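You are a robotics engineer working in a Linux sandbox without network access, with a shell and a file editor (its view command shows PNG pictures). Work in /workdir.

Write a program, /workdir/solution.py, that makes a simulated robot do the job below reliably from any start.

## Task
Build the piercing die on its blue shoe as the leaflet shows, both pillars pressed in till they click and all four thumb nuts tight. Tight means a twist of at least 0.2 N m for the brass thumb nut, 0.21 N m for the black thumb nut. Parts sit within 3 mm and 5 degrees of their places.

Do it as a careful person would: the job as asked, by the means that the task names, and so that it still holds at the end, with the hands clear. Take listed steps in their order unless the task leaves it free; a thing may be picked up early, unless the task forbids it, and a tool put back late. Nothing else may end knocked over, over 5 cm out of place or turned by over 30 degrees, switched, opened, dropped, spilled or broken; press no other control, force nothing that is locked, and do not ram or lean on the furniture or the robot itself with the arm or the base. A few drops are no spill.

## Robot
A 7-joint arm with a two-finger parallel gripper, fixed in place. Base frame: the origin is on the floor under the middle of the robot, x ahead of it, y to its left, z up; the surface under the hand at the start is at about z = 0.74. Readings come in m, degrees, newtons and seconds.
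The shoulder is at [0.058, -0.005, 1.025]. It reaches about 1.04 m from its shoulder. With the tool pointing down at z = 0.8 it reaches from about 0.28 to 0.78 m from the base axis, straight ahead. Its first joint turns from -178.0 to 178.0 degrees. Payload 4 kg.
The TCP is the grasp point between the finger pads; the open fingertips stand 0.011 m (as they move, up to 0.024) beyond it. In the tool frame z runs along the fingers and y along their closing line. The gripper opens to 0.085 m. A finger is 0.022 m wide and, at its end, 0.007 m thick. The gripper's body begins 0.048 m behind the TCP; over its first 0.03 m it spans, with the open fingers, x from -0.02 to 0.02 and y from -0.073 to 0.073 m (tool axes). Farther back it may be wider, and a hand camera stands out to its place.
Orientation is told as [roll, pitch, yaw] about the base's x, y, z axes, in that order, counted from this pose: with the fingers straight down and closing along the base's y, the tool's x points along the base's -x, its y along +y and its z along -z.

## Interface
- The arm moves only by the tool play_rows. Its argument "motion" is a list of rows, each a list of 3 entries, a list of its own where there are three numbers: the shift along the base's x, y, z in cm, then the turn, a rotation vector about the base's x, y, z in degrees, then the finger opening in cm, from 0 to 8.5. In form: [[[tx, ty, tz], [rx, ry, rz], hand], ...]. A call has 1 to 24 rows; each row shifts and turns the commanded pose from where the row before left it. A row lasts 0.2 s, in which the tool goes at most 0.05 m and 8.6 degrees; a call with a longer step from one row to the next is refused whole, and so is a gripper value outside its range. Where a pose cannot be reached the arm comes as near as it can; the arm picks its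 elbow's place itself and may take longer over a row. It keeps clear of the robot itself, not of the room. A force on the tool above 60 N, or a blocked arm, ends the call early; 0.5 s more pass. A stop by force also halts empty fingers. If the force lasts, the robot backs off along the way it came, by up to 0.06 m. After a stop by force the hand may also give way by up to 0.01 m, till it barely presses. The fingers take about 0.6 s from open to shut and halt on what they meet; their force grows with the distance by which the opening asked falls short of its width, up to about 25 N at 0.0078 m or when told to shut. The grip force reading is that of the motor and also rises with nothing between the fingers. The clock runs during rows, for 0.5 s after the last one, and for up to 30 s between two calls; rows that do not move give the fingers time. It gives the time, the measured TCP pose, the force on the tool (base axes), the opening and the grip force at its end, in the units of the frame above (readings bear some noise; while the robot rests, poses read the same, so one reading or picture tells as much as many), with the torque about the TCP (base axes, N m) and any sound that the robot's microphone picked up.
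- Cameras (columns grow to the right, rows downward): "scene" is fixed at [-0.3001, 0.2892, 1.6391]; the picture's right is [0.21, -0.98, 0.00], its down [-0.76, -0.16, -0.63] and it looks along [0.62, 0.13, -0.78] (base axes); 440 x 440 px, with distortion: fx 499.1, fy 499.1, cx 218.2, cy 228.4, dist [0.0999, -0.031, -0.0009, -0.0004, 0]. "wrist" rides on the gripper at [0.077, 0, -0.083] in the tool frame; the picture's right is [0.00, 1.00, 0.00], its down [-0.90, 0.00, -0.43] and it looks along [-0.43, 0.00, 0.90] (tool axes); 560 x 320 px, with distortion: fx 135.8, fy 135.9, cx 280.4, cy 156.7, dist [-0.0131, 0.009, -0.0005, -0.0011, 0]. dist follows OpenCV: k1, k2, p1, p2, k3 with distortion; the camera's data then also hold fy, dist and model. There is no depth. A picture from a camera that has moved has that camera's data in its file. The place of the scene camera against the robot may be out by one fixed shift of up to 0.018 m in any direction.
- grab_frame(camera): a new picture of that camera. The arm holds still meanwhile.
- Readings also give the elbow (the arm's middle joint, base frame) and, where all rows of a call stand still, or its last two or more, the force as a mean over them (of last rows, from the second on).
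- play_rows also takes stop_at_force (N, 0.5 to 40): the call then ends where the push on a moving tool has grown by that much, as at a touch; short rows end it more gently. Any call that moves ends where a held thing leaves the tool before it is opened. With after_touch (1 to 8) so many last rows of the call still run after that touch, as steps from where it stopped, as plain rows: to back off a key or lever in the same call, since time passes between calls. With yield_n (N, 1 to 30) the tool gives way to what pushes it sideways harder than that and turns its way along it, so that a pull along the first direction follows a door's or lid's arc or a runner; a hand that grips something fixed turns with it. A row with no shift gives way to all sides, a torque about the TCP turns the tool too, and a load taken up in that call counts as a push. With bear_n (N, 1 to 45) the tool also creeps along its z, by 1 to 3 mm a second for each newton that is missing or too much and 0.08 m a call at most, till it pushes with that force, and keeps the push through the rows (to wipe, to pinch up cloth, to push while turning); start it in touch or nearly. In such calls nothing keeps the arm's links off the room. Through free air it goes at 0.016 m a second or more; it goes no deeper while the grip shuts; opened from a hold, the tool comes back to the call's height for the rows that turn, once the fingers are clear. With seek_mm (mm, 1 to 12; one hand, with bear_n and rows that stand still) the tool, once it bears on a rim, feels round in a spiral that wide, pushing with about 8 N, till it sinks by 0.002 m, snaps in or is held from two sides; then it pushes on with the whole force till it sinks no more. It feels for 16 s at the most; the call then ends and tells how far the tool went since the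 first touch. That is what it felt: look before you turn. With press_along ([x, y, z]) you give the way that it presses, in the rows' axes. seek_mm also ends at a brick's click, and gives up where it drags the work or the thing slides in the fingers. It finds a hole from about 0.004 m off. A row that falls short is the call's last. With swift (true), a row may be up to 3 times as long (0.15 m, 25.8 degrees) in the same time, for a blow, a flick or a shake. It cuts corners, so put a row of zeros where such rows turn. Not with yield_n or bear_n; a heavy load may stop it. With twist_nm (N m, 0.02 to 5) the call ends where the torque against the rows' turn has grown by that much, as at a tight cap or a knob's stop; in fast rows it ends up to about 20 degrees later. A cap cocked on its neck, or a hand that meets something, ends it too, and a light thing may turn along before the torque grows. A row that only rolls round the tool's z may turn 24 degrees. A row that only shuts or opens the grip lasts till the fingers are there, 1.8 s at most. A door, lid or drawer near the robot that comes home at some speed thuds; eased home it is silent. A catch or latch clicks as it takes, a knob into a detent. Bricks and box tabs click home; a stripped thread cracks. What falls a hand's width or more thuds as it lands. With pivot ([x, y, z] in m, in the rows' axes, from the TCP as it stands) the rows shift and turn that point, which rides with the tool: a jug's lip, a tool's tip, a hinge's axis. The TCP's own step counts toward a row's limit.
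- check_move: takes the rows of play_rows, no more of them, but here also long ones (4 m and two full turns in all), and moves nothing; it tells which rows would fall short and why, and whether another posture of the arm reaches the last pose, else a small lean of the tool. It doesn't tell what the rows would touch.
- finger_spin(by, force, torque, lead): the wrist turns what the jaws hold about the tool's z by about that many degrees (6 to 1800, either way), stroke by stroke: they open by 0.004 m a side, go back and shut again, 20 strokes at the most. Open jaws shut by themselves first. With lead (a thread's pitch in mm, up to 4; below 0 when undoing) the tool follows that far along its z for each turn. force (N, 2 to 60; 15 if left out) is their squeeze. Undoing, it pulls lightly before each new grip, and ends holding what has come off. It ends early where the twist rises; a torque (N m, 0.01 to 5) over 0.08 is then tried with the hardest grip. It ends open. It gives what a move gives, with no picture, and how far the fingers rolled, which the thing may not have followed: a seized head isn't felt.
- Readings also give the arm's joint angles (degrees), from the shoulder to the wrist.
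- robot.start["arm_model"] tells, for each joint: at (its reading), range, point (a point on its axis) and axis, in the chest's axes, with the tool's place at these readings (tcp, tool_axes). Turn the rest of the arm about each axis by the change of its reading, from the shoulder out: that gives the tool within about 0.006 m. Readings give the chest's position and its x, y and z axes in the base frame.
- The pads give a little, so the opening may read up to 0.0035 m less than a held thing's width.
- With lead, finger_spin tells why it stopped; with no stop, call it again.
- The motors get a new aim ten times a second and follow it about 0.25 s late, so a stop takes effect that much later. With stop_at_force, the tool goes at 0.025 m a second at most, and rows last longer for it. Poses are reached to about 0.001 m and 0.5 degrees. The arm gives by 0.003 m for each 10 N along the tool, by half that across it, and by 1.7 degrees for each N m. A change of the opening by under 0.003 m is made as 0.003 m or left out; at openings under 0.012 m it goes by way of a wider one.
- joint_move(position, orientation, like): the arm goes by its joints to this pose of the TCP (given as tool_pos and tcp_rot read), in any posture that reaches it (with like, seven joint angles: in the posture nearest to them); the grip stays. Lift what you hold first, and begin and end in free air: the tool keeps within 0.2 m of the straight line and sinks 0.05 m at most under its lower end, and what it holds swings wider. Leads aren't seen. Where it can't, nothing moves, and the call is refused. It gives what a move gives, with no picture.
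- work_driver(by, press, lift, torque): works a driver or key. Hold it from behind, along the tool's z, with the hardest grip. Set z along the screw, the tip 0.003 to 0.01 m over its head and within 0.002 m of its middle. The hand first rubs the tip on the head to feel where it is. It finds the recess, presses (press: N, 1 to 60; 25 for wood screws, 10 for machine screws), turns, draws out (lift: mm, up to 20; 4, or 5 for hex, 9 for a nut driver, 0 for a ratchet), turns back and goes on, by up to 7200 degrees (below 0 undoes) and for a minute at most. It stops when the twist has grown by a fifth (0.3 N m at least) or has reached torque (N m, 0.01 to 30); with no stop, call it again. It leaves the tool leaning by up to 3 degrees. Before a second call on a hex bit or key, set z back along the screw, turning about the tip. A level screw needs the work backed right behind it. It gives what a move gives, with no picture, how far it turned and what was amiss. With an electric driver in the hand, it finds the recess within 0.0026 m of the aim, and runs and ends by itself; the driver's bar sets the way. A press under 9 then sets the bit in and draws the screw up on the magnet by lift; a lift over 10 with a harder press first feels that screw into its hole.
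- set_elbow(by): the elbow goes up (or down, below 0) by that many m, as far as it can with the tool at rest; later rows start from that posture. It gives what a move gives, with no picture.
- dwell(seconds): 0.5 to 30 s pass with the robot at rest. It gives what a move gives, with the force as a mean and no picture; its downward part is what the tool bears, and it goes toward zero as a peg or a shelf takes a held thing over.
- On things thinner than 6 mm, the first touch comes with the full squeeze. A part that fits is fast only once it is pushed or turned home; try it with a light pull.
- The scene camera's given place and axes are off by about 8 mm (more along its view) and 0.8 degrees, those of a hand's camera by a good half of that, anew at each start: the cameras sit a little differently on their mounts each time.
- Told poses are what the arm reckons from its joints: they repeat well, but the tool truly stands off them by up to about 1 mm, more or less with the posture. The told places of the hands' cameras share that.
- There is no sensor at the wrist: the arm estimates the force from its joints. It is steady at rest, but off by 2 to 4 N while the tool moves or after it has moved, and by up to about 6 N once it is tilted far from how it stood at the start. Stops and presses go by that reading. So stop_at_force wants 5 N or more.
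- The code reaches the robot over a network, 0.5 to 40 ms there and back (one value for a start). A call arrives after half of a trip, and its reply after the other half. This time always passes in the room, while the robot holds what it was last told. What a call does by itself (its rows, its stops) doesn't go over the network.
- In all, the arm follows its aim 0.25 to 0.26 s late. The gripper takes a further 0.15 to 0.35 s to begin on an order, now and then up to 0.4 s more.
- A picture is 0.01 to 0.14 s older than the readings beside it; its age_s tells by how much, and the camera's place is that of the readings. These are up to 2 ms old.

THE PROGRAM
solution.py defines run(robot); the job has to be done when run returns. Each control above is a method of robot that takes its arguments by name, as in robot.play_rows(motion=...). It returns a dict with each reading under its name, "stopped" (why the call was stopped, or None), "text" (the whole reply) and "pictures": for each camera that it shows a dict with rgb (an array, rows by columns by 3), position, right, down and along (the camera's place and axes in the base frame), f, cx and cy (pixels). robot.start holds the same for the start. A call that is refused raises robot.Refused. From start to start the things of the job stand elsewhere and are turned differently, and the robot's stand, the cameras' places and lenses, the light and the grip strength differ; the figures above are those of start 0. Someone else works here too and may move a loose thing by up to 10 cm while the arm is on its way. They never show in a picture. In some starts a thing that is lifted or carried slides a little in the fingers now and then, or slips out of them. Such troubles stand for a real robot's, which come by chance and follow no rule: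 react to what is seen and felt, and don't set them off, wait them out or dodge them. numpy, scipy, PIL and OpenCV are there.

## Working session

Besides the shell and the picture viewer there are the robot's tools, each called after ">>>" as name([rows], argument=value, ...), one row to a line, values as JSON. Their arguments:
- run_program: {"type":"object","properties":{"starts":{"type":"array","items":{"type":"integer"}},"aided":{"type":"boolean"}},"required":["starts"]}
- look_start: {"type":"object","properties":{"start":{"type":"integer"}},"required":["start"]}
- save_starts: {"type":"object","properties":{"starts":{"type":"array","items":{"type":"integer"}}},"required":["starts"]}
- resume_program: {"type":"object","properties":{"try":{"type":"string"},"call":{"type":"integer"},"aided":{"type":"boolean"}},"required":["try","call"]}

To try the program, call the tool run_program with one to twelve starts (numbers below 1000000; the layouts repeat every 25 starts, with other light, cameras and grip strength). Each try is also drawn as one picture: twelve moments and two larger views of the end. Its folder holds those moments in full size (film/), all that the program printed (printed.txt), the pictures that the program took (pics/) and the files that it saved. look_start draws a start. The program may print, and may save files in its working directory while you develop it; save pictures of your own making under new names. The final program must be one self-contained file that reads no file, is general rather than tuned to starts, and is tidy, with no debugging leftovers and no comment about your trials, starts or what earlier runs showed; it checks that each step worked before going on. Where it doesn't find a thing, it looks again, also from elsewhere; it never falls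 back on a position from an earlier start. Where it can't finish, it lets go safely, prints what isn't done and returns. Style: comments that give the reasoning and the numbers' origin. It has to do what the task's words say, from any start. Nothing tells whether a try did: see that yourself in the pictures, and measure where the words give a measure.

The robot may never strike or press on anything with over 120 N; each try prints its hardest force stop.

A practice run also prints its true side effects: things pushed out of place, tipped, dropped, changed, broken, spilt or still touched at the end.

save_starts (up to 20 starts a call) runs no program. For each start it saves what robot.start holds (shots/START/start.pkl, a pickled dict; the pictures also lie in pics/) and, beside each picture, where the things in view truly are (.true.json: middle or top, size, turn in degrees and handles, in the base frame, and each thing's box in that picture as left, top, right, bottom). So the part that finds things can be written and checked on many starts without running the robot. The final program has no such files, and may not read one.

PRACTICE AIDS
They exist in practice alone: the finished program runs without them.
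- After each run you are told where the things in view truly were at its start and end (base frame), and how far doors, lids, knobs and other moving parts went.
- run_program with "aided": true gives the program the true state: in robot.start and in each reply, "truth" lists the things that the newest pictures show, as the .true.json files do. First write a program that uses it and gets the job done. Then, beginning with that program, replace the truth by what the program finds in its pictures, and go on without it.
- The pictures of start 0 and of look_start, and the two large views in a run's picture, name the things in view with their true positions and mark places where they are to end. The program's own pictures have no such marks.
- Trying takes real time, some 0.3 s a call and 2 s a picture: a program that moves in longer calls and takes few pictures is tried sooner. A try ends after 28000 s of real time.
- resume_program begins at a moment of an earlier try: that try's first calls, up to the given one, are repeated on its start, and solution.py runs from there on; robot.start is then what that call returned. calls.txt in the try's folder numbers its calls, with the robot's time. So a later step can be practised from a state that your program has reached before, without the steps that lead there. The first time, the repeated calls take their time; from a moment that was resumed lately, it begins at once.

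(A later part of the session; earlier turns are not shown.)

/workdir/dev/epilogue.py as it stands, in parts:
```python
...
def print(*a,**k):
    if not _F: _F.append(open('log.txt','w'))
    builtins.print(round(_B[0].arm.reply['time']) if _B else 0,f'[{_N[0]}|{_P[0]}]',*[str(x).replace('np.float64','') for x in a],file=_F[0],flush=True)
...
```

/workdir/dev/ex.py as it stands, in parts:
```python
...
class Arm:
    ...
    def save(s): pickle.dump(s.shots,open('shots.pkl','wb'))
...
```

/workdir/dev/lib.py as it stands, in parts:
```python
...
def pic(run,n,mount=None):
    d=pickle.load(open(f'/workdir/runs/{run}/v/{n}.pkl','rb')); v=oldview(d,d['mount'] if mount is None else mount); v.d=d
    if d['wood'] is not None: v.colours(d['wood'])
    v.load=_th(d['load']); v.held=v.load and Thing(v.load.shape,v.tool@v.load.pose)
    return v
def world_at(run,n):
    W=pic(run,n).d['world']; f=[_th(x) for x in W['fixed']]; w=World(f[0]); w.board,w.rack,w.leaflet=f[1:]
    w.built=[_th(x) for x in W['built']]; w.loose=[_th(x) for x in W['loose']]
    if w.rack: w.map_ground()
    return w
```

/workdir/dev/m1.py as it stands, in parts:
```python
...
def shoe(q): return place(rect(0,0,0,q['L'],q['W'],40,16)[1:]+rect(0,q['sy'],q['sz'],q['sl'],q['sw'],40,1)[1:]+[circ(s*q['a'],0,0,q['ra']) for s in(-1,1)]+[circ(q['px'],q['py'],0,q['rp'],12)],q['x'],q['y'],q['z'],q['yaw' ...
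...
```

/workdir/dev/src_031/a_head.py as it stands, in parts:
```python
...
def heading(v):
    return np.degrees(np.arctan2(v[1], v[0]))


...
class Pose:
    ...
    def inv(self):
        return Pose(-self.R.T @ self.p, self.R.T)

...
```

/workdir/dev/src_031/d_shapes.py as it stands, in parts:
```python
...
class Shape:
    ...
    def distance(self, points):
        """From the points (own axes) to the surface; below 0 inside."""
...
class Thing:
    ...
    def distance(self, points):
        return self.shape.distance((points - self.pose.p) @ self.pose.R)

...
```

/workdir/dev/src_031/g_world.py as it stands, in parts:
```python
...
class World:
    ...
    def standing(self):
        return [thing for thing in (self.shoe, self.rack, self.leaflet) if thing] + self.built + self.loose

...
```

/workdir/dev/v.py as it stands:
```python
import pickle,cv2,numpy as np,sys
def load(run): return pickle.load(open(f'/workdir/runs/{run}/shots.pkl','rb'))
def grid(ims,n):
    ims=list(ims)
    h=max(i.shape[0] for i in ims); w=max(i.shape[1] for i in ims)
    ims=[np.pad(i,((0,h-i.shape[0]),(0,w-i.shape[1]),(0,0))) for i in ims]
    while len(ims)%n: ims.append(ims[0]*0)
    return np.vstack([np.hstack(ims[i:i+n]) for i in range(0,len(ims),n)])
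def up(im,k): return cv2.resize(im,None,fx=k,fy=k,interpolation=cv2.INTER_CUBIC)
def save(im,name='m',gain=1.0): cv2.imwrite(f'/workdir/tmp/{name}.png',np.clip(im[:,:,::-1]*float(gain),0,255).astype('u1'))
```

```bash
cd /workdir; cat dev/src/j_job.py
```

```text
# ---------------------------------------------------------------------------------------------
# Building
# ---------------------------------------------------------------------------------------------

HOSTS = {BUTTON: BLOCK, PUNCH: HOLDER, SHANK: HOLDER, BLACK_NUT: HOLDER}  # the others sit on the shoe
THREAD_PITCH = 1.25 * MM  # M8
TRIES = 10
GAUGE_BIAS = 0.55 * MM  # a held part seems that much farther to the camera's side than it is
CAPTURE = 0.8 * MM  # how far off the chamfers catch a round part


class Builder(Scout):
    def __init__(self, robot):
        super().__init__(robot)
        self.origin = None  # where the fingers took the load
        self.shunned = []  # grasps that have failed on the present part
        self.at_seat = False  # whether the present part may have been left at its seat

    def build(self):
        self.learn_the_workplace()
        for part, places, height, entry in STEPS:
            for place in places:
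                self.install(Seat(part, place, height, entry))

    def install(self, seat):
        """Gets one part into its seat. After any mishap it looks at the seat and the board anew."""
        world, part, reason = self.world, seat.part, "it could not be taken in a way that fits"
        self.shunned, self.at_seat, self.arm.clicked, stale = [], False, False, False
        for _ in range(TRIES):
            try:
                if not (self.at_seat and self.recover_at(seat)):
                    if stale or not any(thing.shape is part for thing in world.loose):
                        stale = False
                        self.look_for(part)
                    if not self.fetch_and_fit(seat):
                        continue
                world.built.append(Thing(part, world.shoe.pose @ seat.local))
                world.map_ground()
                return
            except Lost:
                raise
            except (Trouble, self.robot.Refused) as trouble:
                if DEBUG: print('TROUBLE', trouble)
                reason, stale = trouble, True
                self.let_go()
        raise Trouble(f"{part.name}: {reason}")

    def fetch_and_fit(self, seat):
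        """Fits the handiest of the loose parts and returns True, or else moves one to where it
        can be taken better and returns False."""
        world = self.world
        things = [thing for thing in world.loose if thing.shape is seat.part]
        # One that has ended up on the shoe is in the others' way.
        things = [thing for thing in things if inside(*world.shoe.pose.inv()(thing.middle)[:2], *SHOE.size[:2])] or things
        plans = [(plan, thing) for thing in things
                 for plan in [plan_carry(thing, world, at_seat(seat, world), seat.entry + 0.015, self.shunned)] if plan]
        if not plans:
            self.move_aside(things)
            return False
        (pick, put), thing = min(plans, key=lambda entry: sum(stop.cost for stop in entry[0]))
        if DEBUG: print('plan', seat.part.name, round(pick.cost, 1), round(put.cost, 1), 'lean', round(angle_between(pick.tool.axis, -UP)), round(angle_between(put.tool.axis, -UP)), 'wrist', round(wrist_angle(pick.tool)), round(wrist_angle(put.tool)))
        self.take(thing, pick)
        self.lift()
        self.at_seat = True
        self.go(put.tool.raised(seat.entry + 0.012 - self.early(seat, put)))
        if seat.part in TIGHT:
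            self.screw_on(seat)
        else:
            self.insert(seat, put)
        if abs(self.settle(seat, self.find_at(seat, [self.look()])[0])) > 2 * MM:
            raise Trouble("it is not home")
        return True

    def early(self, seat, put):
        """How far over its seat the plan lets go of the part."""
        return (put.tool @ put.hold.inv()).p[2] - self.world.shoe.pose(seat.local.p)[2]

    def move_aside(self, things):
        world = self.world
        for thing in things:
            plan = plan_carry(thing, world, set_aside(thing, world), 0.04, self.shunned)
            slide = plan is None and not thing.shape.round
            plan = plan_drag(thing, world) if slide else plan
            if plan:
                break
        else:
            raise Trouble("the fingers have no room to take it")
        pick, put = plan
        if DEBUG: print('aside', thing.shape.name, round(pick.cost, 1), round(put.cost, 1), 'lean', round(angle_between(pick.tool.axis, -UP)), round(angle_between(put.tool.axis, -UP)), 'wrist', round(wrist_angle(pick.tool)), round(wrist_angle(put.tool)), 'tilt', round((put.tool @ put.hold.inv()).tilt))
        self.take(thing, pick)
        if slide:
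            self.arm.move(self.arm.aim.shifted(put.tool.p - pick.tool.p), 4 * MM)
        else:
            self.lift()
            self.go(put.tool.raised(0.03))
            self.arm.feel(put.tool.p[2] + 6 * MM, 8, 5 * MM)
            self.arm.feel(put.tool.p[2] - 0.5 * MM)
        moved = Thing(thing.shape, self.arm.pose @ self.load.pose)
        self.release(put.opening)
        self.study(moved)

    def take(self, thing, pick):
        """Looks at the thing once more from just over it, as it may have been moved, and grips it."""
        arm, world, part = self.arm, self.world, thing.shape
        self.go(pick.tool.raised(HOVER), pick.opening)
        pose = seen_again(thing, world, self.look())
        world.loose.remove(thing)
        if pose is None:
            raise Trouble("it is no longer where it was")
        tool = pose @ thing.pose.inv() @ pick.tool
        if DEBUG: print('take', ((pose.p - thing.pose.p) * 1000).round(1), 'joints', np.round(arm.joints))
        arm.move(tool.at_height(arm.aim.p[2]))
        self.shunned.append(tool)
        arm.feel(tool.p[2], 8, 4 * MM)
        if arm.pose.p[2] > tool.p[2] + 2.5 * MM:
            raise Trouble("the fingers met something on the way down")
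        arm.grip(0.0)
        if DEBUG: print('grip', arm.width, ((arm.pose.p - tool.p) * 1000).round(1))
        # The pads give, so the opening reads up to 3.5 mm less than the part's width.
        if not -4 * MM < arm.width - part.width < 2 * MM:
            raise Trouble("the fingers did not close on it squarely")
        # Shutting centres and squares the part; along the pads it stays where it lay.
        off = arm.pose.inv() @ tool
        pitch = np.degrees(Rotation.from_matrix(off.R).as_rotvec()[1])
        self.load = Thing(part, Pose(off.p * [1, 0, 1], turn([0, 1, 0], pitch)) @ pick.hold.inv())
        self.origin = arm.aim
        tipped = thing.pose.tilt > 1
        self.gauge(self.look(), slack_of((1, 0.3, 0.5 if tipped else 0), (0, 2 if tipped else 0.3, 0)))

    def gauge(self, view, slack, carried=False):
        """Corrects the load's place in the fingers from a view. One view tells little about how far
        away the load is, so that is only changed for a plate that has clearly slid down on its way.
        A pillar that was taken lying may have swung by its weight."""
        tool, part = self.arm.pose, self.load.shape
        pads = tool @ Pose(UP * (fingertip(part.width) - part.depth / 2))
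        held = Thing(part, tool @ self.load.pose.shifted((GAUGE_BIAS, 0, 0)))
        if carried and (part is PILLAR or not part.round):
            pitches, sinks = (range(-24, 25), range(-1, 2)) if part.round else ((-4, 0, 4), range(2, 14))
            tries = [Thing(part, pads @ Pose(R=turn([0, 1, 0], pitch)) @ pads.inv() @ held.pose) for pitch in pitches]
            slides = np.array([along * tool.R[:, 0] - sink * UP for along in (-1, 0, 1) for sink in sinks]) * MM
            slid, score = search(tries, [view], slides)
            before = search([held], [view], box_corners(np.arange(-1, 2), [0], np.arange(-1, 3)) @ tool.R.T * MM)[1]
            if DEBUG: print('slide', round(score, 2), round(before, 2), ((slid.middle - held.middle) @ tool.R * 1000).round(1), round(slid.pose.angle_to(held.pose)), 'SLID' * bool(score > before + 0.08))
            if score > before + 0.08:
                held, slack = slid, np.maximum(slack, slack_of((0.5, 0, 1), (0, 1, 0)))
        pose, share = refine(held, [view], slack, self.world.near(pads.p), (2, 1.5), pads)
        pose = (tool.inv() @ pose).shifted((-GAUGE_BIAS, 0, 0))
        if DEBUG: print('gauge', ((pose(part.middle) - self.load.middle) * 1000).round(1), round(pose.angle_to(self.load.pose), 1), round(share, 2))
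        self.load.pose = pose

    def lift(self):
        """Straight up, which also draws a part out of its hole. The heaviest part weighs 8 N."""
        if self.arm.feel(self.arm.aim.p[2] + 0.04, 20, 5 * MM):
            raise Trouble("it does not come up" if self.holding() else "it slipped out of the fingers")

    def holding(self):
        return self.load is not None and self.arm.opening == 0 and self.arm.width > self.load.shape.width - 5 * MM

    def release(self, opening, rise=0.04):
        self.arm.grip(opening)
        self.load = None
        self.arm.play(line(self.arm.aim, self.arm.aim.raised(0.012), 6 * MM))
        self.arm.move(drawn_in(self.arm.aim.raised(rise - 0.012)))

    def let_go(self):
        """Puts a held part back where it came from, unless it is stuck, and takes the hand away."""
        arm = self.arm
        arm.grip(arm.opening)
        if self.holding() and not arm.feel(arm.aim.p[2] + 0.03, 20, 5 * MM):
            with contextlib.suppress(Trouble, self.robot.Refused):
                self.go(self.origin.raised(0.04))
            if arm.feel(self.origin.p[2]) and self.holding() and not self.load.shape.stands:
                arm.seek(3, 8)
        arm.grip(max(arm.width + 7 * MM, arm.opening))
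        self.load = None
        self.rest()

    def seat_in(self, seat, views, load=()):
        """The seat's pose as the views have it, from the edges of what it lies on."""
        world = self.world
        host = next((thing for thing in world.built if thing.shape is HOSTS.get(seat.part)), world.shoe)
        seen, share = refine(host, views, slack_of((1.5, 1.5, 0.5), (0, 0, 0.5)), [world.shoe, *world.built, *load])
        if DEBUG: print('aim', (((seen @ host.pose.inv() @ world.shoe.pose @ seat.local).p - world.shoe.pose(seat.local.p)) @ world.shoe.pose.R * 1000).round(1), round(wrap(seen.yaw - host.pose.yaw), 2), round(share, 2), [round(t.pose.tilt, 1) for t in load])
        return seen @ host.pose.inv() @ world.shoe.pose @ seat.local

    def aim_at(self, seat):
        """The tool pose that puts the load on its seat. One view shows both, so the errors of the
        camera and of the arm's posture cancel."""
        part, view = seat.part, self.look()
        if not self.holding():
            raise Trouble("it slipped out of the fingers")
        self.gauge(view, slack_of((0.5, 0.3, 0), (0, 0.7, 0)), carried=True)
        held = Thing(part, self.arm.pose @ self.load.pose)
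        target = self.seat_in(seat, [view], [held])
        if part.round:
            target.R = swing(held.pose.axis, UP) @ held.pose.R
        elif abs(wrap(target.yaw - held.pose.yaw)) > 90:
            target = target @ level((0, 0, 0), 180)
        return target @ self.load.pose.inv()

    def enter(self, seat, tool):
        """Starts a plate on its studs, feeling round for them; tool is the pose that would seat it.
        True if it has gone on."""
        arm, mouth = self.arm, tool.p[2] + seat.entry
        arm.feel(mouth - 4.5 * MM)
        if DEBUG: print('peck', round((arm.pose.p[2] - mouth) * 1000, 1))
        if self.hangs_low(tool, mouth):
            return False
        for reach in (2, 4):
            if arm.pose.p[2] > mouth - 3 * MM:
                arm.seek(reach, 11)
                if DEBUG: print('seek', round((arm.pose.p[2] - tool.p[2]) * 1000, 1), ((arm.pose.p - tool.p) * 1000).round(1)[:2], arm.stopped)
        return arm.pose.p[2] < mouth - 3 * MM

    def peck(self, seat, tool):
        """The same for a round part. Feeling round would swing it between the pads, so it is set
        down lightly again and again, each time where its hole is likeliest still to be. Shutting
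        has centred it across the pads, so it is mostly off along them."""
        arm, mouth = self.arm, tool.p[2] + seat.entry
        grid = Grid(level(tool.p, tool_yaw(tool)), (9 * MM, 3 * MM), 0.2 * MM)
        places, odds = grid.points(0), (1 + np.sum((grid.local / [1.5 * MM, 0.8 * MM]) ** 2, -1)) ** -1.5
        arm.feel(mouth + (9 * MM if seat.part is PUNCH else 2 * MM))  # a punch that has slid must not be bumped
        for _ in range(40):
            arm.dab(mouth - 3 * MM)
            if DEBUG: print('peck', ((arm.pose.p - tool.p) @ grid.frame.R * 1000).round(1)[:2], round((arm.pose.p[2] - mouth) * 1000, 1), *arm.__dict__.pop('dabs', []))
            if self.hangs_low(tool, mouth):
                return False
            if arm.pose.p[2] < mouth - 1.8 * MM:
                arm.feel(mouth - 5.5 * MM)
                if arm.pose.p[2] < mouth - 3.5 * MM:
                    return True
            odds[np.linalg.norm((places - arm.pose.p)[..., :2], axis=-1) < CAPTURE] *= 0.05
            best = ndimage.gaussian_filter(odds, 0.6 * CAPTURE / grid.cell).argmax()
            up = arm.aim.at_height(arm.pose.p[2] + 2.5 * MM)
            over = Pose(places.reshape(-1, 3)[best], tool.R).at_height(up.p[2])
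            arm.follow([up, up, over, over.raised(-MM)])
        raise Trouble("it does not find its hole")

    def hangs_low(self, tool, mouth):
        """Whether the load has touched early. It then hangs that much lower than was thought."""
        if not self.holding():
            raise Trouble("it slipped out of the fingers")
        above = self.arm.pose.p[2] - mouth
        if above > 2.5 * MM:
            self.load.pose = self.load.pose.shifted(-above * tool.R[2])
        return above > 2.5 * MM

    def insert(self, seat, put):
        """Lowers the load into its seat. A round part that is well in is let go wherever it stops,
        as it may have slid in the fingers, and goes home more easily by itself."""
        arm, part, early = self.arm, seat.part, self.early(seat, put)
        for _ in range(4):
            tool = self.aim_at(seat)
            # A part that is let go early stops there; the others go down till they bear.
            end, near = tool.p[2] + (early if early > MM else -3 * MM), tool.p[2] + early + 3.5 * MM
            arm.clicked = False
            arm.move(tool.at_height(arm.aim.p[2]))
            if (self.peck if part.round else self.enter)(seat, tool):
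                arm.feel(end, 7, 3 * MM)
                if DEBUG: print('down', round((arm.pose.p[2] - tool.p[2]) * 1000, 1), ((arm.pose.p - tool.p) * 1000).round(1)[:2], np.round(arm.reply['wrist_force']))
                if arm.pose.p[2] > near and part is not PILLAR:
                    arm.seek(2, 11)
                    arm.feel(end, 10)
                    if DEBUG: print('seek', round((arm.pose.p[2] - tool.p[2]) * 1000, 1), ((arm.pose.p - tool.p) * 1000).round(1)[:2], arm.stopped)
                if part.round or arm.pose.p[2] <= near:
                    break
            if arm.feel(max(arm.pose.p[2] + 8 * MM, tool.p[2] + seat.entry + 0.012), 20, 5 * MM):
                raise Trouble("it has jammed")
        else:
            raise Trouble("it does not go in")
        if part is PILLAR and not arm.clicked:
            arm.press(28)  # such a fit takes up to 24 N
            if DEBUG: print('press', round((arm.pose.p[2] - tool.p[2]) * 1000, 1), arm.clicked, np.round(arm.reply['wrist_force']))
        self.release(put.opening)

    def find_at(self, seat, views):
        """The part as it is at its seat, where it may stand high or, if a plate, cocked on its
        studs, and the score."""
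        world, part = self.world, seat.part
        known = world.shoe.pose @ seat.local
        home = self.seat_in(seat, views, [Thing(part, known)])
        # Each step of the pitch moves a plate's ends by 2 mm.
        pitches = [0] if part.round else np.arange(-4, 5) * np.degrees(2 * MM / part.high[0])
        # The search starts 1 mm up, so that the block does not hide a flush button's rim.
        tries = [Thing(part, home @ Pose(UP * MM, turn([0, 1, 0], pitch))) for pitch in pitches]
        shifts = box_corners(*[np.arange(-1, 2) * 0.5 * MM] * 2, np.arange(-2, seat.entry / MM + 2) * MM)
        found, score = search(tries, views, shifts, world.built + [world.shoe])
        if DEBUG: print('seated', round(score, 2), ((found.pose.p - home.p) * 1000).round(1), round(found.pose.tilt, 1))
        return Thing(part, known @ home.inv() @ found.pose), score

    def recover_at(self, seat):
        """After a mishap: True if the part is at its seat and could be got home. If it is there
        but will not go home, it counts as loose again."""
        world, part = self.world, seat.part
        with world.minding(Thing(part, world.shoe.pose @ seat.local.raised(min(seat.entry, 0.02)))):
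            tools = views_round(Thing(part, world.shoe.pose @ seat.local), world)
            views = [view for tool in tools for view in self.look_from([tool])]
        if not views:
            return False
        self.follow_shoe(views)
        home = world.shoe.pose @ seat.local
        found, score = self.find_at(seat, views)
        if score < 0.3 or part is BUTTON and top_shows(found, views) < 0.4:
            return False
        world.loose = [thing for thing in world.loose if not overlap(thing, found)]
        if part in TIGHT and score > 0.45:
            left = max(found.pose.p[2] - home.p[2], 0)
            tool = tool_pose(home.p + UP * (left + part.foot + fingertip(part.width)), heading(home.p - SHOULDER) + 180)
            self.go(tool.raised(0.04), part.width + 0.012)
            self.arm.feel(tool.p[2])
            self.run_down(part, home.p, left)
            found, _ = self.find_at(seat, [self.look()])
        height = self.settle(seat, found)
        if height > 2 * MM:
            found.pose = found.pose.raised(height - self.heights(seat, found).max())
            if part is BUTTON and height > seat.entry - 4 * MM:
                self.study(found)  # it lies on the block, any way up
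            else:
                world.loose.append(found)
        return abs(height) <= 2 * MM and (part not in TIGHT or score > 0.45)

    def heights(self, seat, found):
        """How far each of the part's touch points is over its place, as found."""
        spots = touch_points(seat.part)
        return (found.pose(spots) - (self.world.shoe.pose @ seat.local)(spots))[:, 2]

    def settle(self, seat, found):
        """Feels with the fingertips how high the part stands over its seat (far below 0 if it is
        not there), and presses it home if it has gone in at all. A cocked plate comes free when
        its high end is pressed. Returns the height that is left."""
        arm, part, home = self.arm, seat.part, self.world.shoe.pose @ seat.local
        highs = np.maximum(self.heights(seat, found), 0)
        if part is SPRING:
            return max(highs[0] - 2 * MM, 0)  # by eye, which is good to 2 mm; the pillar is in the fingers' way
        for force in (25, 40):
            for i in np.argsort(-highs):
                top = home(touch_points(part)[i])
                with self.world.minding(Thing(part, home.raised(max(highs[i], 0)))):
                    highs[i] = self.touch(top + UP * max(highs[i], 0), range(0, 360, 15)) - top[2]
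                if DEBUG: print('touched', round(highs[i] * 1000, 1))
                if (-2 * MM if part is PILLAR and not arm.clicked else 1.2 * MM) < highs[i] < seat.entry - 4 * MM:
                    arm.press(force)
                    highs[i] = arm.pose.p[2] - fingertip(0) - top[2]
                    if DEBUG: print('pressed', round(highs[i] * 1000, 1), arm.clicked)
            if highs.max() < 1.5 * MM and (part is not PILLAR or arm.clicked):
                break
        return highs.max()

    def screw_on(self, seat):
        """Starts the nut on its stud, and runs it down."""
        arm = self.arm
        for wobble in np.array([0.6, 1.3, 2.0]) * MM:
            tool = self.aim_at(seat)
            axis = tool(self.load.pose.p)
            arm.move(tool.raised(seat.entry + 5 * MM), 0.01)
            arm.feel(tool.p[2] + 2 * MM, 5, MM)
            if DEBUG: print('nut down', round((arm.pose.p[2] - tool.p[2]) * 1000, 1), ((arm.pose.p - tool.p) * 1000).round(1)[:2], np.round(arm.reply['wrist_force']), self.load.pose.p.round(4))
            # The first stroke is about the nut's own axis, which circles a little to find the stud's tip.
            stroke = wrist_angle(arm.aim) + WRIST_RANGE
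            circling = [(stroke * t, wobble * np.sin(np.pi * t) * bearing(1080 * t)) for t in np.arange(1, 37) / 36]
            arm.play([level(axis + aside - UP * THREAD_PITCH * angle / 360, -angle) @ Pose(-axis) @ arm.aim
                      for angle, aside in circling])
            arm.feel(tool.p[2] + 2 * MM, 5, MM)
            if DEBUG: print('first stroke', round((arm.pose.p[2] - tool.p[2]) * 1000, 1), np.round(arm.reply['wrist_force']))
            # A nut that is on does not let itself be pushed aside. (A pull would lift the holder.)
            start, before = arm.aim, arm.pose.p
            arm.play(line(start, start @ Pose((0, 4 * MM, 0)), 2 * MM))
            caught = np.linalg.norm(arm.pose.p - before) < 1.8 * MM
            if DEBUG: print('nudge', ((arm.pose.p - before) * 1000).round(1), caught, np.round(arm.reply['wrist_force']))
            if not self.holding():
                raise Trouble("it slipped out of the fingers")
            if caught and start.p[2] - tool.p[2] < seat.entry + 2 * MM:
                arm.move(start)
                self.load = None
                return self.run_down(seat.part, axis, start.p[2] - tool.p[2])
            if arm.feel(tool.p[2] + seat.entry + 0.012, 15):
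                break
            arm.roll(-stroke)
        raise Trouble("its thread does not catch")

    def run_down(self, part, axis, left):
        """Turns the nut, which has about `left` to go, down its stud in strokes till it is tight.
        The twist reading wanders by 0.1 N m, so it asks for more than the task does, and only
        believes it when three strokes in a row, each from a new grip, are stopped by it."""
        arm, opening, stops = self.arm, part.width + 6 * MM, 0
        while left > -5 * MM:
            arm.grip(opening)
            if wrist_angle(arm.aim) < -80:
                arm.roll(wrist_angle(arm.aim) - WRIST_RANGE)
            # The tool is on the stud's axis, with the fingertips at the foot of the nut's rim.
            centre = axis + UP * (part.foot + fingertip(part.width) + max(left, 0))
            arm.play([Pose(centre, swing(arm.aim.axis, -UP) @ arm.aim.R)] * 2)
            arm.grip(0.0)
            if arm.width < part.width - 5 * MM:
                raise Trouble("it is not on its stud")
            before = wrist_angle(arm.aim)
            free = arm.roll(before + WRIST_RANGE, 8 if stops else 13, THREAD_PITCH, twist_nm=TIGHT[part] + 0.07)
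            turned = before - wrist_angle(arm.aim)
            left -= THREAD_PITCH * max(turned, 20) / 360
            stops = 0 if free else stops + 1 if turned < 45 else 1
            if DEBUG: print('stroke', round(left * 1000, 1), round(before), round(turned), stops, arm.reply['torque'][2], np.round(arm.reply['wrist_force']), np.round(arm.joints), arm.width, arm.reply['grip_force'])
            if stops == 3:
                # A last pinch takes it to where the pads slip, at about 0.4 N m.
                arm.roll(15, 5)
                if DEBUG: print('pinch', arm.reply['torque'][2])
                return self.release(opening)
        raise Trouble("it does not get tight")


def run(robot):
    builder = Builder(robot)
    try:
        builder.build()
        print("The die is built.")
    except (Trouble, robot.Refused) as trouble:
        built = builder.world.built if builder.world else []
        parts = [part.name for part, places, _, _ in STEPS for _ in places][len(built):]
        print(f"Stopped: {trouble}. Not fitted: {', '.join(parts)}.")
    builder.let_go()
```

```bash
cd /workdir; cat dev/build.py dev/lib.py dev/inj.py dev/ed.py; cat dev/tri.sh; ls runs | tail -30 | tr '\n' ' '
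```

```text
"""python3 build.py [dev [N [RUN K]]] : writes /workdir/solution.py; dev keeps the DEBUG lines and logs; N = stop after N parts; RUN K = for resume_program at the start of part K of RUN"""
import glob,sys,re,pickle,os
src='\n\n'.join(open(f).read().rstrip('\n')+'\n' for f in sorted(glob.glob('/workdir/dev/src/[a-r]_*.py')))
if len(sys.argv)>1:
    res=f'/workdir/runs/{sys.argv[3]}/w/{sys.argv[4]}.pkl' if len(sys.argv)>3 else None
    if res: print('call',pickle.load(open(res,'rb'))['call'])
    src+='\n\nDROP=%s\nSEED=%s\nSKIPNUT=%s'%(os.environ.get('DROP','None'),os.environ.get('SEED',0),os.environ.get('SKIPNUT',0))
    src+='\n\nSTOP_AFTER=%s\nRESUME=%r\n'%(sys.argv[2] if len(sys.argv)>2 else 99,res)+open('/workdir/dev/epilogue.py').read()
else:
    src=''.join(l for l in src.splitlines(True) if 'if DEBUG' not in l)
    assert 'DEBUG' not in src
open('/workdir/solution.py','w').write(src)
compile(src,'solution.py','exec'); print(len(src.splitlines()),'lines')
import glob,pickle,time,json,sys,os
sys.path.insert(0,'/workdir/dev')
for _f in sorted(glob.glob('/workdir/dev/src/[a-r]_*.py')): exec(compile(open(_f).read(),_f,'exec'))
from v import grid,up,save,load
def oldview(s,mount=np.zeros(9)):
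    r=s['read']; T=Pose(r['tool_pos'],Rotation.from_euler('xyz',r['tcp_rot'],degrees=True).as_matrix()@TOOL_DOWN)
    return View(s,T,r['width'],mount)
def draw(view,things,k=3,others=(),crop=None,mask=True,gain=1.3):
    im=np.clip(up(view.rgb,k)*gain,0,255).astype('u1').copy()
    if mask:
        for c in cv2.findContours(cv2.resize(view.free,None,fx=k,fy=k,interpolation=cv2.INTER_NEAREST),cv2.RETR_LIST,cv2.CHAIN_APPROX_SIMPLE)[0]: cv2.polylines(im,[c],True,(255,0,255),1)
    for t in things:
        P,T,vis=t.shape.outline(t.pose.inv()(view.camera.p)[None]); W=t.pose(P[0,vis[0]])
        for o in others:
            if o is not t: W=W[~o.hides(view.camera.p,W+unit(view.camera.p-W)*MM)]
        for u in view.project(W):
            if abs(u).max()<2000: cv2.circle(im,tuple(np.round(((u+.5)*k-.5)*16).astype(int)),14,(0,255,0),-1,cv2.LINE_AA,4)
    if crop is not None:
        c=np.round((view.project(crop[0])+.5)*k).astype(int); h=crop[1]*k
        im=np.pad(im,((h,h),(h,h),(0,0))); c=np.clip(c,0,[im.shape[1]-2*h,im.shape[0]-2*h]); im=im[c[1]:c[1]+2*h,c[0]:c[0]+2*h]
    return im
def truth(s):
    out=[]
    for k in (s%25,s%25+25):
        for c in('scene','wrist'):
            f=f'/workdir/shots/{k}/pics/000_{c}.true.json'
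            if os.path.exists(f):
                for t in json.load(open(f))['things']:
                    if not any(t['name']==o['name'] and np.linalg.norm(np.subtract(t['centre'],o['centre']))<0.006 for o in out): out.append(t)
    return out
def true_shoe(s):
    pin=[t for t in truth(s) if t['name']=='stop pin'][0]
    return (level(pin['centre'],pin['yaw'])@Pose([0.2,-0.08,0])).at_height(0.774)

def survey_of(run):
    S=load(run); c=pickle.load(open(f'/workdir/runs/{run}/cal2.pkl','rb'))
    return [oldview(s,c['mount']) for s in S],Thing(SHOE,Pose(c['p'],c['R'])),S
RUNS=['014_start0']+[f'015_start{i}' for i in (1,2,3,4,30,6,7)]+['014_start8']+[f'015_start{i}' for i in (9,10,11,12)]
def start_of(r): return int(r.split('start')[1])
DEBUG=False
SH={s.name:s for s in [SHOE,BOARD,RACK,LEAFLET]+[x[0] for x in STEPS]}
def _th(d): return d and Thing(SH[d[0]],Pose(d[1],d[2]))
def pic(run,n,mount=None):
    d=pickle.load(open(f'/workdir/runs/{run}/v/{n}.pkl','rb')); v=oldview(d,d['mount'] if mount is None else mount); v.d=d
    if d['wood'] is not None: v.colours(d['wood'])
    v.load=_th(d['load']); v.held=v.load and Thing(v.load.shape,v.tool@v.load.pose)
    return v
def world_at(run,n):
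    W=pic(run,n).d['world']; f=[_th(x) for x in W['fixed']]; w=World(f[0]); w.board,w.rack,w.leaflet=f[1:]
    w.built=[_th(x) for x in W['built']]; w.loose=[_th(x) for x in W['loose']]
    if w.rack: w.map_ground()
    return w
import sys,glob,re
ok=bad=0
for f in sorted(glob.glob(f'/workdir/runs/{sys.argv[1]}_start*/log.txt')):
    r=f.split('/')[3]; T=open(f).read(); S=re.split(r'\n(?=\d+ \[\d+\|\d+\] == )',T)[1:]
    for s in S:
        L=s.splitlines(); tr=[re.sub(r'.*TROUBLE ','',l)[:22] for l in L if 'TROUBLE' in l]
        if not tr and 'FAILED' not in s and 'Error' not in s: continue
        fail='FAILED' in s or 'Error' in s; ok+=not fail; bad+=fail
        inj=re.search(r'INJECT (.*)',s); st=[re.sub(r'array|np.float32|[()\']','',x) for x in re.findall(r"study .*? -> \('[a-z ]+', (.*)",s)]
        u=[]; [u.append(t) for t in tr if t not in u and t!='injected']
        if fail or len(sys.argv)>2 or u: print('FAIL' if fail else 'ok  ',r[-7:],L[0].split(' ',1)[1][:34],int(L[-1].split()[0])-int(L[0].split()[0]) if L[-1].split()[0].isdigit() else '?','s',inj and re.sub(' +',' ',inj[1]),'aside'*s.count(' aside '),u,'|',re.sub(' +',' ',st[0]) if st else '')
print(ok,'ok',bad,'failed')
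def sub(path, old, new, count=1):
    path='/workdir/dev/src/'+path.replace('.py','')+'.py'
    s=open(path).read(); assert s.count(old)>=1, (path, old); open(path,'w').write(s.replace(old,new) if count==0 else s.replace(old,new,count))
def between(path, a, b, new):
    path='/workdir/dev/src/'+path.replace('.py','')+'.py'
    s=open(path).read(); i=s.index(a); j=s.index(b,i) if b else len(s); open(path,'w').write(s[:i]+new+s[j:])
#!/bin/bash
# triage: ./tri.sh RUN
for d in /workdir/runs/$1_start*; do echo "=== $(basename $d) $(grep -c '==' $d/log.txt) parts, $(tail -1 $d/log.txt | cut -d' ' -f1) s"; grep -E "TROUBLE|Stopped|SHORT|SLID|go again|aside|Error|==|thud" $d/log.txt | sed 's/stopped in row/row/; s/; the commanded.*//; s/Not fitted.*//' | cut -c1-${2:-130} | awk '/==/{h=$0;next}{if(h){print h;h=""};print}' | head -${3:-14}; done
024_start9 025_start5 026_start3 027_start7 028_start14 028_start15 028_start16 028_start17 028_start18 028_start19 028_start20 028_start21 028_start22 028_start23 028_start24 028_start25 029_start25 030_start24 031_start50 031_start51 031_start52 031_start53 031_start54 031_start55 031_start56 031_start57 031_start58 031_start59 031_start60 031_start61 
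```

```bash
cd /workdir; python3 dev/inj.py 031 | cut -c1-220 | head -80
```

```text
FAIL start50 [75|23] == 1 die block 0.0 486 s 6 26 [-234. -17. 98.]  ['the fingers have no ro'] | 
FAIL start51 [275|52] == 9 guide pillar 100.0 323 s 19 28 [ 74. 15. 166.] aside ['the arm was held up (s'] | 0.43, [117.1, 70.5, 3.7], 105.7, 26
FAIL start52 [58|22] == 0 stop pin 0.0 562 s 3 16 [-105. 66. 87.]  ['the fingers have no ro'] | 0.46, [-156.3, 99.4, -16.1], 89.1, 77
ok   start52 [410|147] == 3 die button 0.0 82 s None  ['the fingers did not cl'] | 
FAIL start52 [489|164] == 5 stripper plate 0.0 586 s 27 35 [ 16. -0. 170.]  ['the fingers have no ro'] | 0.51, [-13.2, 121.2, -15. ], 0.0, -54
ok   start53 [202|40] == 6 brass thumb nut -50. 94 s None  ['it is no longer where '] | 0.63, [ 176.8, -147.6, -15. ], 0.0, -24
FAIL start53 [790|178] == 18 black thumb nut 50 399 s None  ['the fingers have no ro'] | 
FAIL start54 [480|124] == 9 guide pillar 100.0 202 s None  [] | 0.18, [-280.7, 311.8, -28.8], 92.1, 161
FAIL start55 [50|19] == 0 stop pin 0.0 604 s 4 15 [-76. 60. 85.] aside ['the fingers did not cl', 'the fingers have no ro'] | 0.5, [-109.5, 94.2, -14.9], 89.0, 56
FAIL start55 [598|185] == 7 brass thumb nut 50. 414 s None  ['the fingers have no ro'] | 
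FAIL start55 [1134|323] == 18 black thumb nut 5 381 s None  ['the fingers have no ro'] | 
FAIL start56 [56|22] == 0 stop pin 0.0 564 s 6 15 [-37. 48. 86.]  ['the fingers have no ro'] | 0.48, [-69.3, 72.7, -14.5], 91.1, -3
FAIL start56 [315|126] == 1 die block 0.0 207 s 13 18 [ 29. 0. 102.]  [] | 0.24, [-16.5, -14.5, 51.5], 9.9, 93
FAIL start57 [407|100] == 9 guide pillar 100.0 144 s 24 33 [ 74. 14. 166.]  [] | 
ok   start58 [62|25] == 0 stop pin 0.0 306 s 2 17 [-129. 72. 87.] aside ['the arm was held up (s'] | 0.51, [-122.8, 73.1, -15.3], 89.3, 173
ok   start58 [383|116] == 4 die button 26.0 203 s None asideaside ['the arm was held up (s'] | 0.52, [207.2, -54.2, -14.3], 89.8, -28
FAIL start58 [520|147] == 6 brass thumb nut -50 562 s 8 16 [-72. -7. 84.]  ['the fingers have no ro'] | 0.63, [-98.8, 17.7, 6.9], 176.7, -75
FAIL start58 [779|251] == 7 brass thumb nut 50. 408 s None  ['the fingers have no ro'] | 
ok   start58 [967|323] == 8 guide pillar -100.0 480 s 3 28 [-318. 78. 241.]  ['it is not home', 'it is no longer where '] | 0.23, [-332.3, 70.9, 69.5], 0.0, 51
FAIL start58 [1199|388] == 9 guide pillar 100.0 808 s None  ['it is no longer where '] | 0.15, [-73.8, -14.4, 18.8], 90.7, 101
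FAIL start59 [75|23] == 1 die block 0.0 183 s 3 19 [-151. -33. 83.]  [] | 0.29, [-188.9, -81.2, 5.9], 9.5, -3
FAIL start60 [562|138] == 12 punch holder 0.0 467 s 11 16 [ -0. 0. 158.]  ['the fingers have no ro'] | 
FAIL start61 [68|20] == 1 die block 0.0 223 s 18 25 [-37. 2. 98.]  [] | 0.22, [-86.4, -0.4, 50.8], 98.4, -14
28 ok 18 failed
```

```bash
cd /workdir; cat dev/epilogue.py; cat > dev/t35.py <<'E'
"""worlds at the first 'no room' of each failing step"""
from lib import *
import re
def cases(run='031'):
    out=[]
    for f in sorted(glob.glob(f'/workdir/runs/{run}_start*/log.txt')):
        r=f.split('/')[3]; T=open(f).read()
        for s in re.split(r'\n(?=\d+ \[\d+\|\d+\] == )',T)[1:]:
            m=re.findall(r'\[\d+\|(\d+)\] TROUBLE the fingers have no room',s)
            if len(m)>1: out.append((r,int(m[0]),re.match(r'.*== \d+ ([a-z ]+) ',s)[1]))
    return out
if __name__=='__main__':
  for r,n,name in cases():
    w=world_at(r,n)
    for t in w.loose:
        if t.shape.name==name:
            q=w.shoe.pose.inv()@t.pose
            near=sorted((round(1000*o.distance(t.pose(t.shape.skin)).min()),o.shape.name) for o in w.standing() if o is not t)[:2]
            print(r,n,name,(q(t.shape.middle)*1000).round(),round(q.tilt),round(heading(q.axis) if t.shape.round else q.yaw),near)
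E
cd dev; python3 t35.py
```

```text
import builtins,pickle,time,traceback,os
DEBUG=True
_T0=time.time(); _B=[]; _F=[]
def print(*a,**k):
    if not _F: _F.append(open('log.txt','w'))
    builtins.print(round(_B[0].arm.reply['time']) if _B else 0,f'[{_N[0]}|{_P[0]}]',*[str(x).replace('np.float64','') for x in a],file=_F[0],flush=True)
_N=[0];_P=[0]
class Counting:
    def __init__(s,r): s.r=r; s.start=r.start; s.Refused=r.Refused
    def __getattr__(s,k):
        f=getattr(s.r,k)
        def g(**kw):
            _N[0]+=1; out=f(**kw)
            if out.get('heard') or (out.get('stopped') and ('left the tool' in out['stopped'] or not any(x in kw for x in('stop_at_force','twist_nm','seek_mm')))): print('   <',k,out.get('heard'),out.get('stopped'))
            return out
        return g
def _dump(t): return t and (t.shape.name,t.pose.p,t.pose.R)
def _wd(w): return w and dict(fixed=[_dump(t) for t in(w.shoe,w.board,w.rack,w.leaflet)],built=[_dump(t) for t in w.built],loose=[_dump(t) for t in w.loose])
def _look(self):
    picture=self.robot.grab_frame(camera='wrist')['pictures']['wrist']
    d=dict(picture); d['read']={k:v for k,v in self.arm.reply.items() if k not in('pictures','truth')}; d['mount']=self.mount; d['wood']=self.wood; d['load']=_dump(self.load)
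    d['world']=_wd(self.world)
    os.makedirs('v',exist_ok=True); pickle.dump(d,open(f'v/{_P[0]}.pkl','wb')); _P[0]+=1
    view=View(picture,self.arm.pose,self.arm.width,self.mount)
    return view if self.wood is None else view.colours(self.wood)
Scout.look=_look
class _Done(Exception): pass
_install=Builder.install
_K=[0]
def _inst(self,seat):
    _K[0]+=1
    if _K[0]<=len(self.world.built): return
    if len(self.world.built)>=STOP_AFTER: raise _Done
    os.makedirs('w',exist_ok=True); pickle.dump(dict(world=_wd(self.world),mount=self.mount,wood=self.wood,call=_N[0]),open(f'w/{len(self.world.built)}.pkl','wb'))
    print('==',len(self.world.built),seat.part.name,(seat.local.p*1000).round()[0]); _install(self,seat)
Builder.install=_inst
_init=Builder.__init__
def _i(self,robot): _init(self,robot); _B.append(self)
Builder.__init__=_i
if RESUME:
    def _learn(self):
        d=pickle.load(open(RESUME,'rb')); W=d['world']; _N[0]=d.get('call',0)
        SH={s.name:s for s in [SHOE,BOARD,RACK,LEAFLET]+[x[0] for x in STEPS]}
        th=lambda d: Thing(SH[d[0]],Pose(d[1],d[2]))
        f=[th(x) for x in W['fixed']]; w=self.world=World(f[0]); w.board,w.rack,w.leaflet=f[1:]
        w.built=[th(x) for x in W['built']]; w.loose=[th(x) for x in W['loose']]; w.map_ground()
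        self.mount,self.wood=d['mount'],d['wood']; self.arm.opening=min(self.arm.width,FULL_OPEN)
    Builder.learn_the_workplace=_learn
_run=run
def run(robot):
    try: _run(Counting(robot))
    except _Done: print('stop')
    except Exception: print(traceback.format_exc()); builtins.print(traceback.format_exc()[-600:])
    print('END'); builtins.print(len(_B[0].world.built) if _B[0].world else None,'built')
_play=Arm.play
def _pl(self,poses,**o):
    j0=np.round(self.joints); ok=_play(self,poses,**o)
    if not ok and self.stopped==OUT_OF_REACH:
        f=lambda p:(p.p.round(3).tolist(),round(tool_yaw(p)),round(angle_between(p.axis,-UP)),round(wrist_angle(p)),round(strain(p),1))
        print('   SHORT',len(poses),'from',j0,'to',np.round(self.joints),'want',f(poses[-1]),'got',f(self.pose),self.reply['text'].split('out of reach')[1].split('\n')[0])
        pickle.dump([(p.p,p.R) for p in poses],open(f'short{_N[0]}.pkl','wb'))
    return ok
Arm.play=_pl
if DROP:
    _rng=np.random.default_rng([int(os.getcwd().split('start')[-1]),SEED]); _ARMED=[False]
    _inst0=Builder.install
    def _inst2(self,seat):
        _ARMED[0]=_rng.random()<DROP.get(seat.part.name,DROP.get('*',0))
        try: _inst0(self,seat)
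        except Trouble as t:
            print('FAILED',seat.part.name,t); builtins.print('FAILED',seat.part.name,t)
            if seat.part not in (PIN,BUTTON,PUNCH,BRASS_NUT,BLACK_NUT): raise
            self.let_go(); self.world.built.append(Thing(seat.part,self.world.shoe.pose@seat.local)); self.world.map_ground()
    Builder.install=_inst2
    _follow=Arm.follow
    def _fl(self,poses):
        b=_B[0]
        if _ARMED[0] and b.load is not None and b.at_seat and len(poses)>5:
            _ARMED[0]=False; k=int(_rng.integers(0,len(poses)-3)); lo=max(k-12,0)
            if lo: self.play(poses[:lo])
            rows,_=self._rows(poses[lo:k+4])
            for r in rows[k-lo:]: r[2]=(b.load.shape.width+0.016)*100
            self._note(self.robot.play_rows(motion=rows)); print('INJECT',k,len(poses),(b.world.shoe.pose.inv()(self.pose.p)*1000).round()); self.grip(0.0)
            raise Trouble('injected')
        return _follow(self,poses)
    Arm.follow=_fl
if SKIPNUT:
    def _rd(self,part,axis,left): self.release(part.width+6*MM)
    Builder.run_down=_rd
    _settle=Builder.settle
    Builder.settle=lambda self,seat,found: 0.0 if seat.part in TIGHT else _settle(self,seat,found)
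031_start50 36 die block [-310.  -50.  -14.] 0 -3 [(10, 'rack'), (34, 'piercing punch')]
031_start52 38 stop pin [-156.   99.  -16.] 89 77 [(11, 'rack'), (42, 'shoe')]
031_start52 180 stripper plate [-52.  80. -16.] 0 5 [(1, 'shoe'), (4, 'black thumb nut')]
031_start53 178 black thumb nut [182. 123. -20.] 2 -38 [(33, 'leaflet'), (74, 'shoe')]
031_start55 50 stop pin [-25. 144. -27.] 89 -5 [(30, 'leaflet'), (80, 'shoe')]
031_start55 185 brass thumb nut [ 39. 100. -15.] 178 -177 [(32, 'shoe'), (45, 'stop pin')]
031_start55 323 black thumb nut [356.  10. -15.] 177 171 [(198, 'leaflet'), (216, 'shoe')]
031_start56 38 stop pin [-69.  73. -14.] 91 -3 [(10, 'shoe'), (87, 'rack')]
031_start58 163 brass thumb nut [  79. -243.  -22.] 53 -89 [(54, 'punch holder'), (158, 'shank plate')]
031_start58 163 brass thumb nut [-99.  18.   7.] 177 -75 [(-1, 'shoe'), (22, 'die block')]
031_start58 251 brass thumb nut [  79. -243.  -22.] 53 -89 [(54, 'punch holder'), (158, 'shank plate')]
031_start58 251 brass thumb nut [-99.  18.   7.] 177 -75 [(-1, 'shoe'), (22, 'die block')]
031_start60 151 punch holder [ -4. -82.   1.] 0 -2 [(1, 'shoe'), (36, 'die block')]
```

```bash
cd /workdir; for d in runs/0{19,2,3}*_start*; do [ -f $d/log.txt ] && awk -v r=$(basename $d) '/==/{h=$4" "$5" "$6} /INJECT/{print r,h,"inj" > "/tmp/inj.txt"} /left the tool/{print r,h,substr($0,index($0,"<"),70)}' $d/log.txt; done | cut -c1-150; awk '{print $3,$4}' /tmp/inj.txt | sort | uniq -c | tr '\n' ';'
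```

```text
019_start10 17 black thumb < play_rows None stopped in row 5: the held thing left the tool; the c
020_start11 16 shank plate < play_rows None stopped in row 17: the held thing left the tool; the 
020_start11 16 shank plate 1056 [564|95|1074] TROUBLE the arm was held up (stopped in row 17: the
020_start12 7 brass thumb < play_rows None stopped in row 8: the held thing left the tool; the c
020_start2 5 stripper plate < play_rows None stopped in row 2: the held thing left the tool; the c
020_start2 5 stripper plate 333 [169|47|346] TROUBLE the arm was held up (stopped in row 2: the he
020_start2 5 stripper plate < play_rows None stopped in row 6: the held thing left the tool; the c
020_start2 5 stripper plate 402 [204|60|393] TROUBLE the arm was held up (stopped in row 6: the he
020_start2 6 brass thumb < play_rows thud stopped in row 7: the held thing left the tool; the c
020_start2 6 brass thumb 506 [261|77|469] TROUBLE the arm was held up (stopped in row 7: the he
020_start2 7 brass thumb < play_rows thud stopped in row 8: the held thing left the tool; the c
020_start2 7 brass thumb 705 [355|91|684] TROUBLE the arm was held up (stopped in row 8: the he
020_start4 16 shank plate < play_rows None stopped in row 15: the held thing left the tool; the 
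020_start4 16 shank plate 981 [523|93|1047] TROUBLE the arm was held up (stopped in row 15: the 
020_start5 16 shank plate < play_rows None stopped in row 15: the held thing left the tool; the 
020_start5 16 shank plate 1068 [557|100|1102] TROUBLE the arm was held up (stopped in row 15: th
020_start7 4 die button < play_rows thud stopped in row 7: the held thing left the tool; the c
020_start7 4 die button 309 [162|43|326] TROUBLE the arm was held up (stopped in row 7: the he
020_start7 7 brass thumb < play_rows None stopped in row 8: the held thing left the tool; the c
020_start7 16 shank plate < play_rows None stopped in row 16: the held thing left the tool; the 
020_start7 16 shank plate 1165 [597|112|1163] TROUBLE the arm was held up (stopped in row 16: th
024_start0 10 die spring < play_rows thud stopped in row 6: the held thing left the tool; the c
024_start0 10 die spring 731 [375|61] TROUBLE the arm was held up (stopped in row 6: the held t
024_start5 3 die button < play_rows None stopped in row 7: the held thing left the tool; the c
024_start5 4 die button < play_rows None stopped in row 6: the held thing left the tool; the c
024_start5 4 die button < play_rows None stopped in row 8: the held thing left the tool; the c
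024_start5 5 stripper plate < play_rows None stopped in row 4: the held thing left the tool; the c
024_start5 5 stripper plate 512 [279|76] TROUBLE the arm was held up (stopped in row 4: the held t
024_start5 7 brass thumb < play_rows None stopped in row 1: the held thing left the tool; the c
024_start5 9 guide pillar < play_rows None stopped in row 2: the held thing left the tool; the c
024_start5 9 guide pillar 1116 [583|118] TROUBLE the arm was held up (stopped in row 2: the held
024_start8 2 die button < play_rows None stopped in row 3: the held thing left the tool; the c
024_start9 6 brass thumb < play_rows None stopped in row 17: the held thing left the tool; the 
027_start7 1 die block < play_rows None stopped in row 6: the held thing left the tool; the c
027_start7 2 die button < play_rows None stopped in row 8: the held thing left the tool; the c
028_start14 16 shank plate < play_rows None stopped in row 5: the held thing left the tool; the c
028_start14 16 shank plate 981 [520|85] TROUBLE the arm was held up (stopped in row 5: the held t
028_start17 8 guide pillar < play_rows None stopped in row 12: the held thing left the tool; the 
028_start17 8 guide pillar 735 [381|52] TROUBLE the arm was held up (stopped in row 12: the held 
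028_start23 17 black thumb < play_rows thud stopped in row 17: the held thing left the tool; the 
028_start23 17 black thumb 1141 [596|95] TROUBLE the arm was held up (stopped in row 17: the held
028_start23 17 black thumb < play_rows None stopped in row 5: the held thing left the tool; the c
028_start24 2 die button < play_rows None stopped in row 1: the held thing left the tool; the c
031_start51 9 guide pillar < play_rows None stopped in row 15: the held thing left the tool; the 
031_start51 9 guide pillar 645 [357|78] TROUBLE the arm was held up (stopped in row 15: the held 
031_start58 0 stop pin < play_rows None stopped in row 4: the held thing left the tool; the c
031_start58 0 stop pin 344 [145|51] TROUBLE the arm was held up (stopped in row 4: the held t
031_start58 4 die button < play_rows None stopped in row 4: the held thing left the tool; the c
031_start58 4 die button 900 [437|128] TROUBLE the arm was held up (stopped in row 4: the held 
      1 die block;
```

```bash
cd /workdir; sed -n '/== 9 guide/,$p' runs/031_start51/log.txt | cut -c1-150 | head -40; sed -n '/== 9 guide/,$p' runs/031_start57/log.txt | cut -c1-150 | head -24; cat dev/t34.py
```

```text
472 [275|52] == 9 guide pillar 100.0
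472 [275|52] plan guide pillar 0.5 0.0 lean 0 0 wrist 2 4
477 [278|53] take [ 0.4 -1.3  0. ] joints [72. 62. -6. 24.  6. 94.  0.]
483 [281|53] grip 0.0189 [-0.4  0.   0.2]
483 [282|54] gauge [ 0.7 -0.1 -0. ] 0.1 0.75
490 [285|54] INJECT 19 28 [ 74.  15. 166.]
492 [286|54] TROUBLE injected
512 [297|57] shoe [ 0.1 -0.   0. ] 0.0 0.46
512 [297|57] aim [ 0.   0.  -0.2] 0.01 0.78 [(0.0)]
512 [297|57] seated 0.13 [0.5 0.5 1. ] 0.0
566 [319|68] study guide pillar -> ('guide pillar', (0.43), array([117.1,  70.5,   3.7]), (105.7), 26)
566 [319|68] aside guide pillar 0.3 0.2 lean 16 10 wrist -56 91 tilt 90
579 [323|69] again guide pillar 0.5 [0. 0. 0.]
579 [323|69] take [0.1 0.3 0. ] joints [ 38.  65. -12.  36.  13.  96. -60.]
585 [326|69] grip 0.0189 [ 0.4 -0.7 -0.2]
585 [327|70] gauge [-0.5 -0.6  1.2] 0.1 0.67
614 [342|73] study guide pillar -> ('guide pillar', (0.41), array([181.3,   5.9,  -1.1]), (81.5), 163)
628 [348|76] shoe [0.2 0.1 0. ] 0.1 0.48
628 [348|76] aim [ 0.1  0.3 -0. ] 0.06 0.83 [(0.0)]
628 [348|76] seated 0.13 [0.  0.5 0. ] 0.0
628 [348|76] plan guide pillar 0.5 0.8 lean 31 50 wrist 68 -21
634 [351|77] again guide pillar 0.46 [-1.  0.  0.]
634 [351|77] take [-0.4  0.5  0. ] joints [ 34.  55. -32.  74.  53.  82.  41.]
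640 [354|77] grip 0.0189 [ 0.  -0.2 -0.3]
640 [355|78] gauge [-0.4  0.5  0.3] 0.2 0.68
642 [357|78]    < play_rows None stopped in row 15: the held thing left the tool; the commanded pose is now the measured one
645 [357|78] TROUBLE the arm was held up (stopped in row 15: the held thing left the tool; the commanded pose is now the measured one)
665 [368|81] shoe [0.1 0.2 0. ] 0.0 0.49
665 [368|81] aim [-0.1  0.3 -0.1] 0.03 0.82 [(0.0)]
665 [368|81] seated 0.12 [ 0.  -0.5  0. ] 0.0
716 [390|92] study guide pillar -> ('guide pillar', (0.23), array([217.3,  82.4,   5.4]), (111.7), 160)
781 [422|108] FAILED guide pillar no guide pillar is to be seen
781 [422|108] Stopped: no guide pillar is to be seen. Not fitted: guide pillar, die spring, die spring, punch holder, piercing punch, piercing punch, 
795 [426|108] END
728 [407|100] == 9 guide pillar 100.0
728 [407|100] plan guide pillar 0.3 0.3 lean 20 20 wrist -1 4
733 [410|101] take [0.1 0.7 0. ] joints [ 72.  56. -14.  41.  14.  64.  -7.]
739 [413|101] grip 0.0187 [0.7 0.4 0.3]
739 [414|102] gauge [-0.7 -0.3 -0. ] 0.2 0.69
748 [417|102] INJECT 24 33 [ 74.  14. 166.]
749 [418|102] TROUBLE injected
770 [429|105] shoe [-0.2  0.   0. ] 0.1 0.5
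770 [429|105] aim [-0.2  0.1  0.4] 0.08 0.83 [(0.0)]
770 [429|105] seated 0.12 [ 0.   0.5 -1. ] 0.0
859 [478|129] FAILED guide pillar no guide pillar is to be seen
859 [478|129] Stopped: no guide pillar is to be seen. Not fitted: guide pillar, die spring, die spring, punch holder, piercing punch, piercing punch, 
872 [482|129] END
"""crops of the nearest views round a world point: run:lo:hi:x,y,z ..."""
from lib import *
ims=[]
for a in sys.argv[1:]:
    r,lo,hi,p=a.split(':'); p=np.array(eval(p)); V=[pic(r,i) for i in range(int(lo),int(hi))]
    for v in best_views(V,p,2):
        h=int(np.clip(0.10/v.pixel_size(p),30,100)); im=draw(v,[],k=4,crop=(p,h),mask=False); im=cv2.resize(im,(300,300),interpolation=cv2.INTER_AREA)
        cv2.putText(im,f'{r[-2:]}:{V.index(v)+int(lo)}',(2,14),0,.5,(255,255,0),1); ims.append(im)
save(grid(ims,4))
```

```bash
cd /workdir/dev; ls ../runs/031_start51; cat > t36.py <<'E'
from lib import *
ims=[]
for a in sys.argv[2:]:
    r,ns=a.split(':')
    for n in ns.split(','):
        v=pic('031_start'+r if len(r)<4 else r,int(n)); im=np.clip(v.rgb*1.2,0,255).astype('u1').copy(); cv2.putText(im,f'{r[-2:]}:{n}',(2,14),0,.5,(255,255,0),1); ims.append(im)
save(grid(ims,int(sys.argv[1])))
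E
python3 t36.py 2 51:81,82,89,90 57:102,103,104,106
```

```text
calls.txt
film
film.png
log.txt
pics
printed.txt
solution.py
v
w
```

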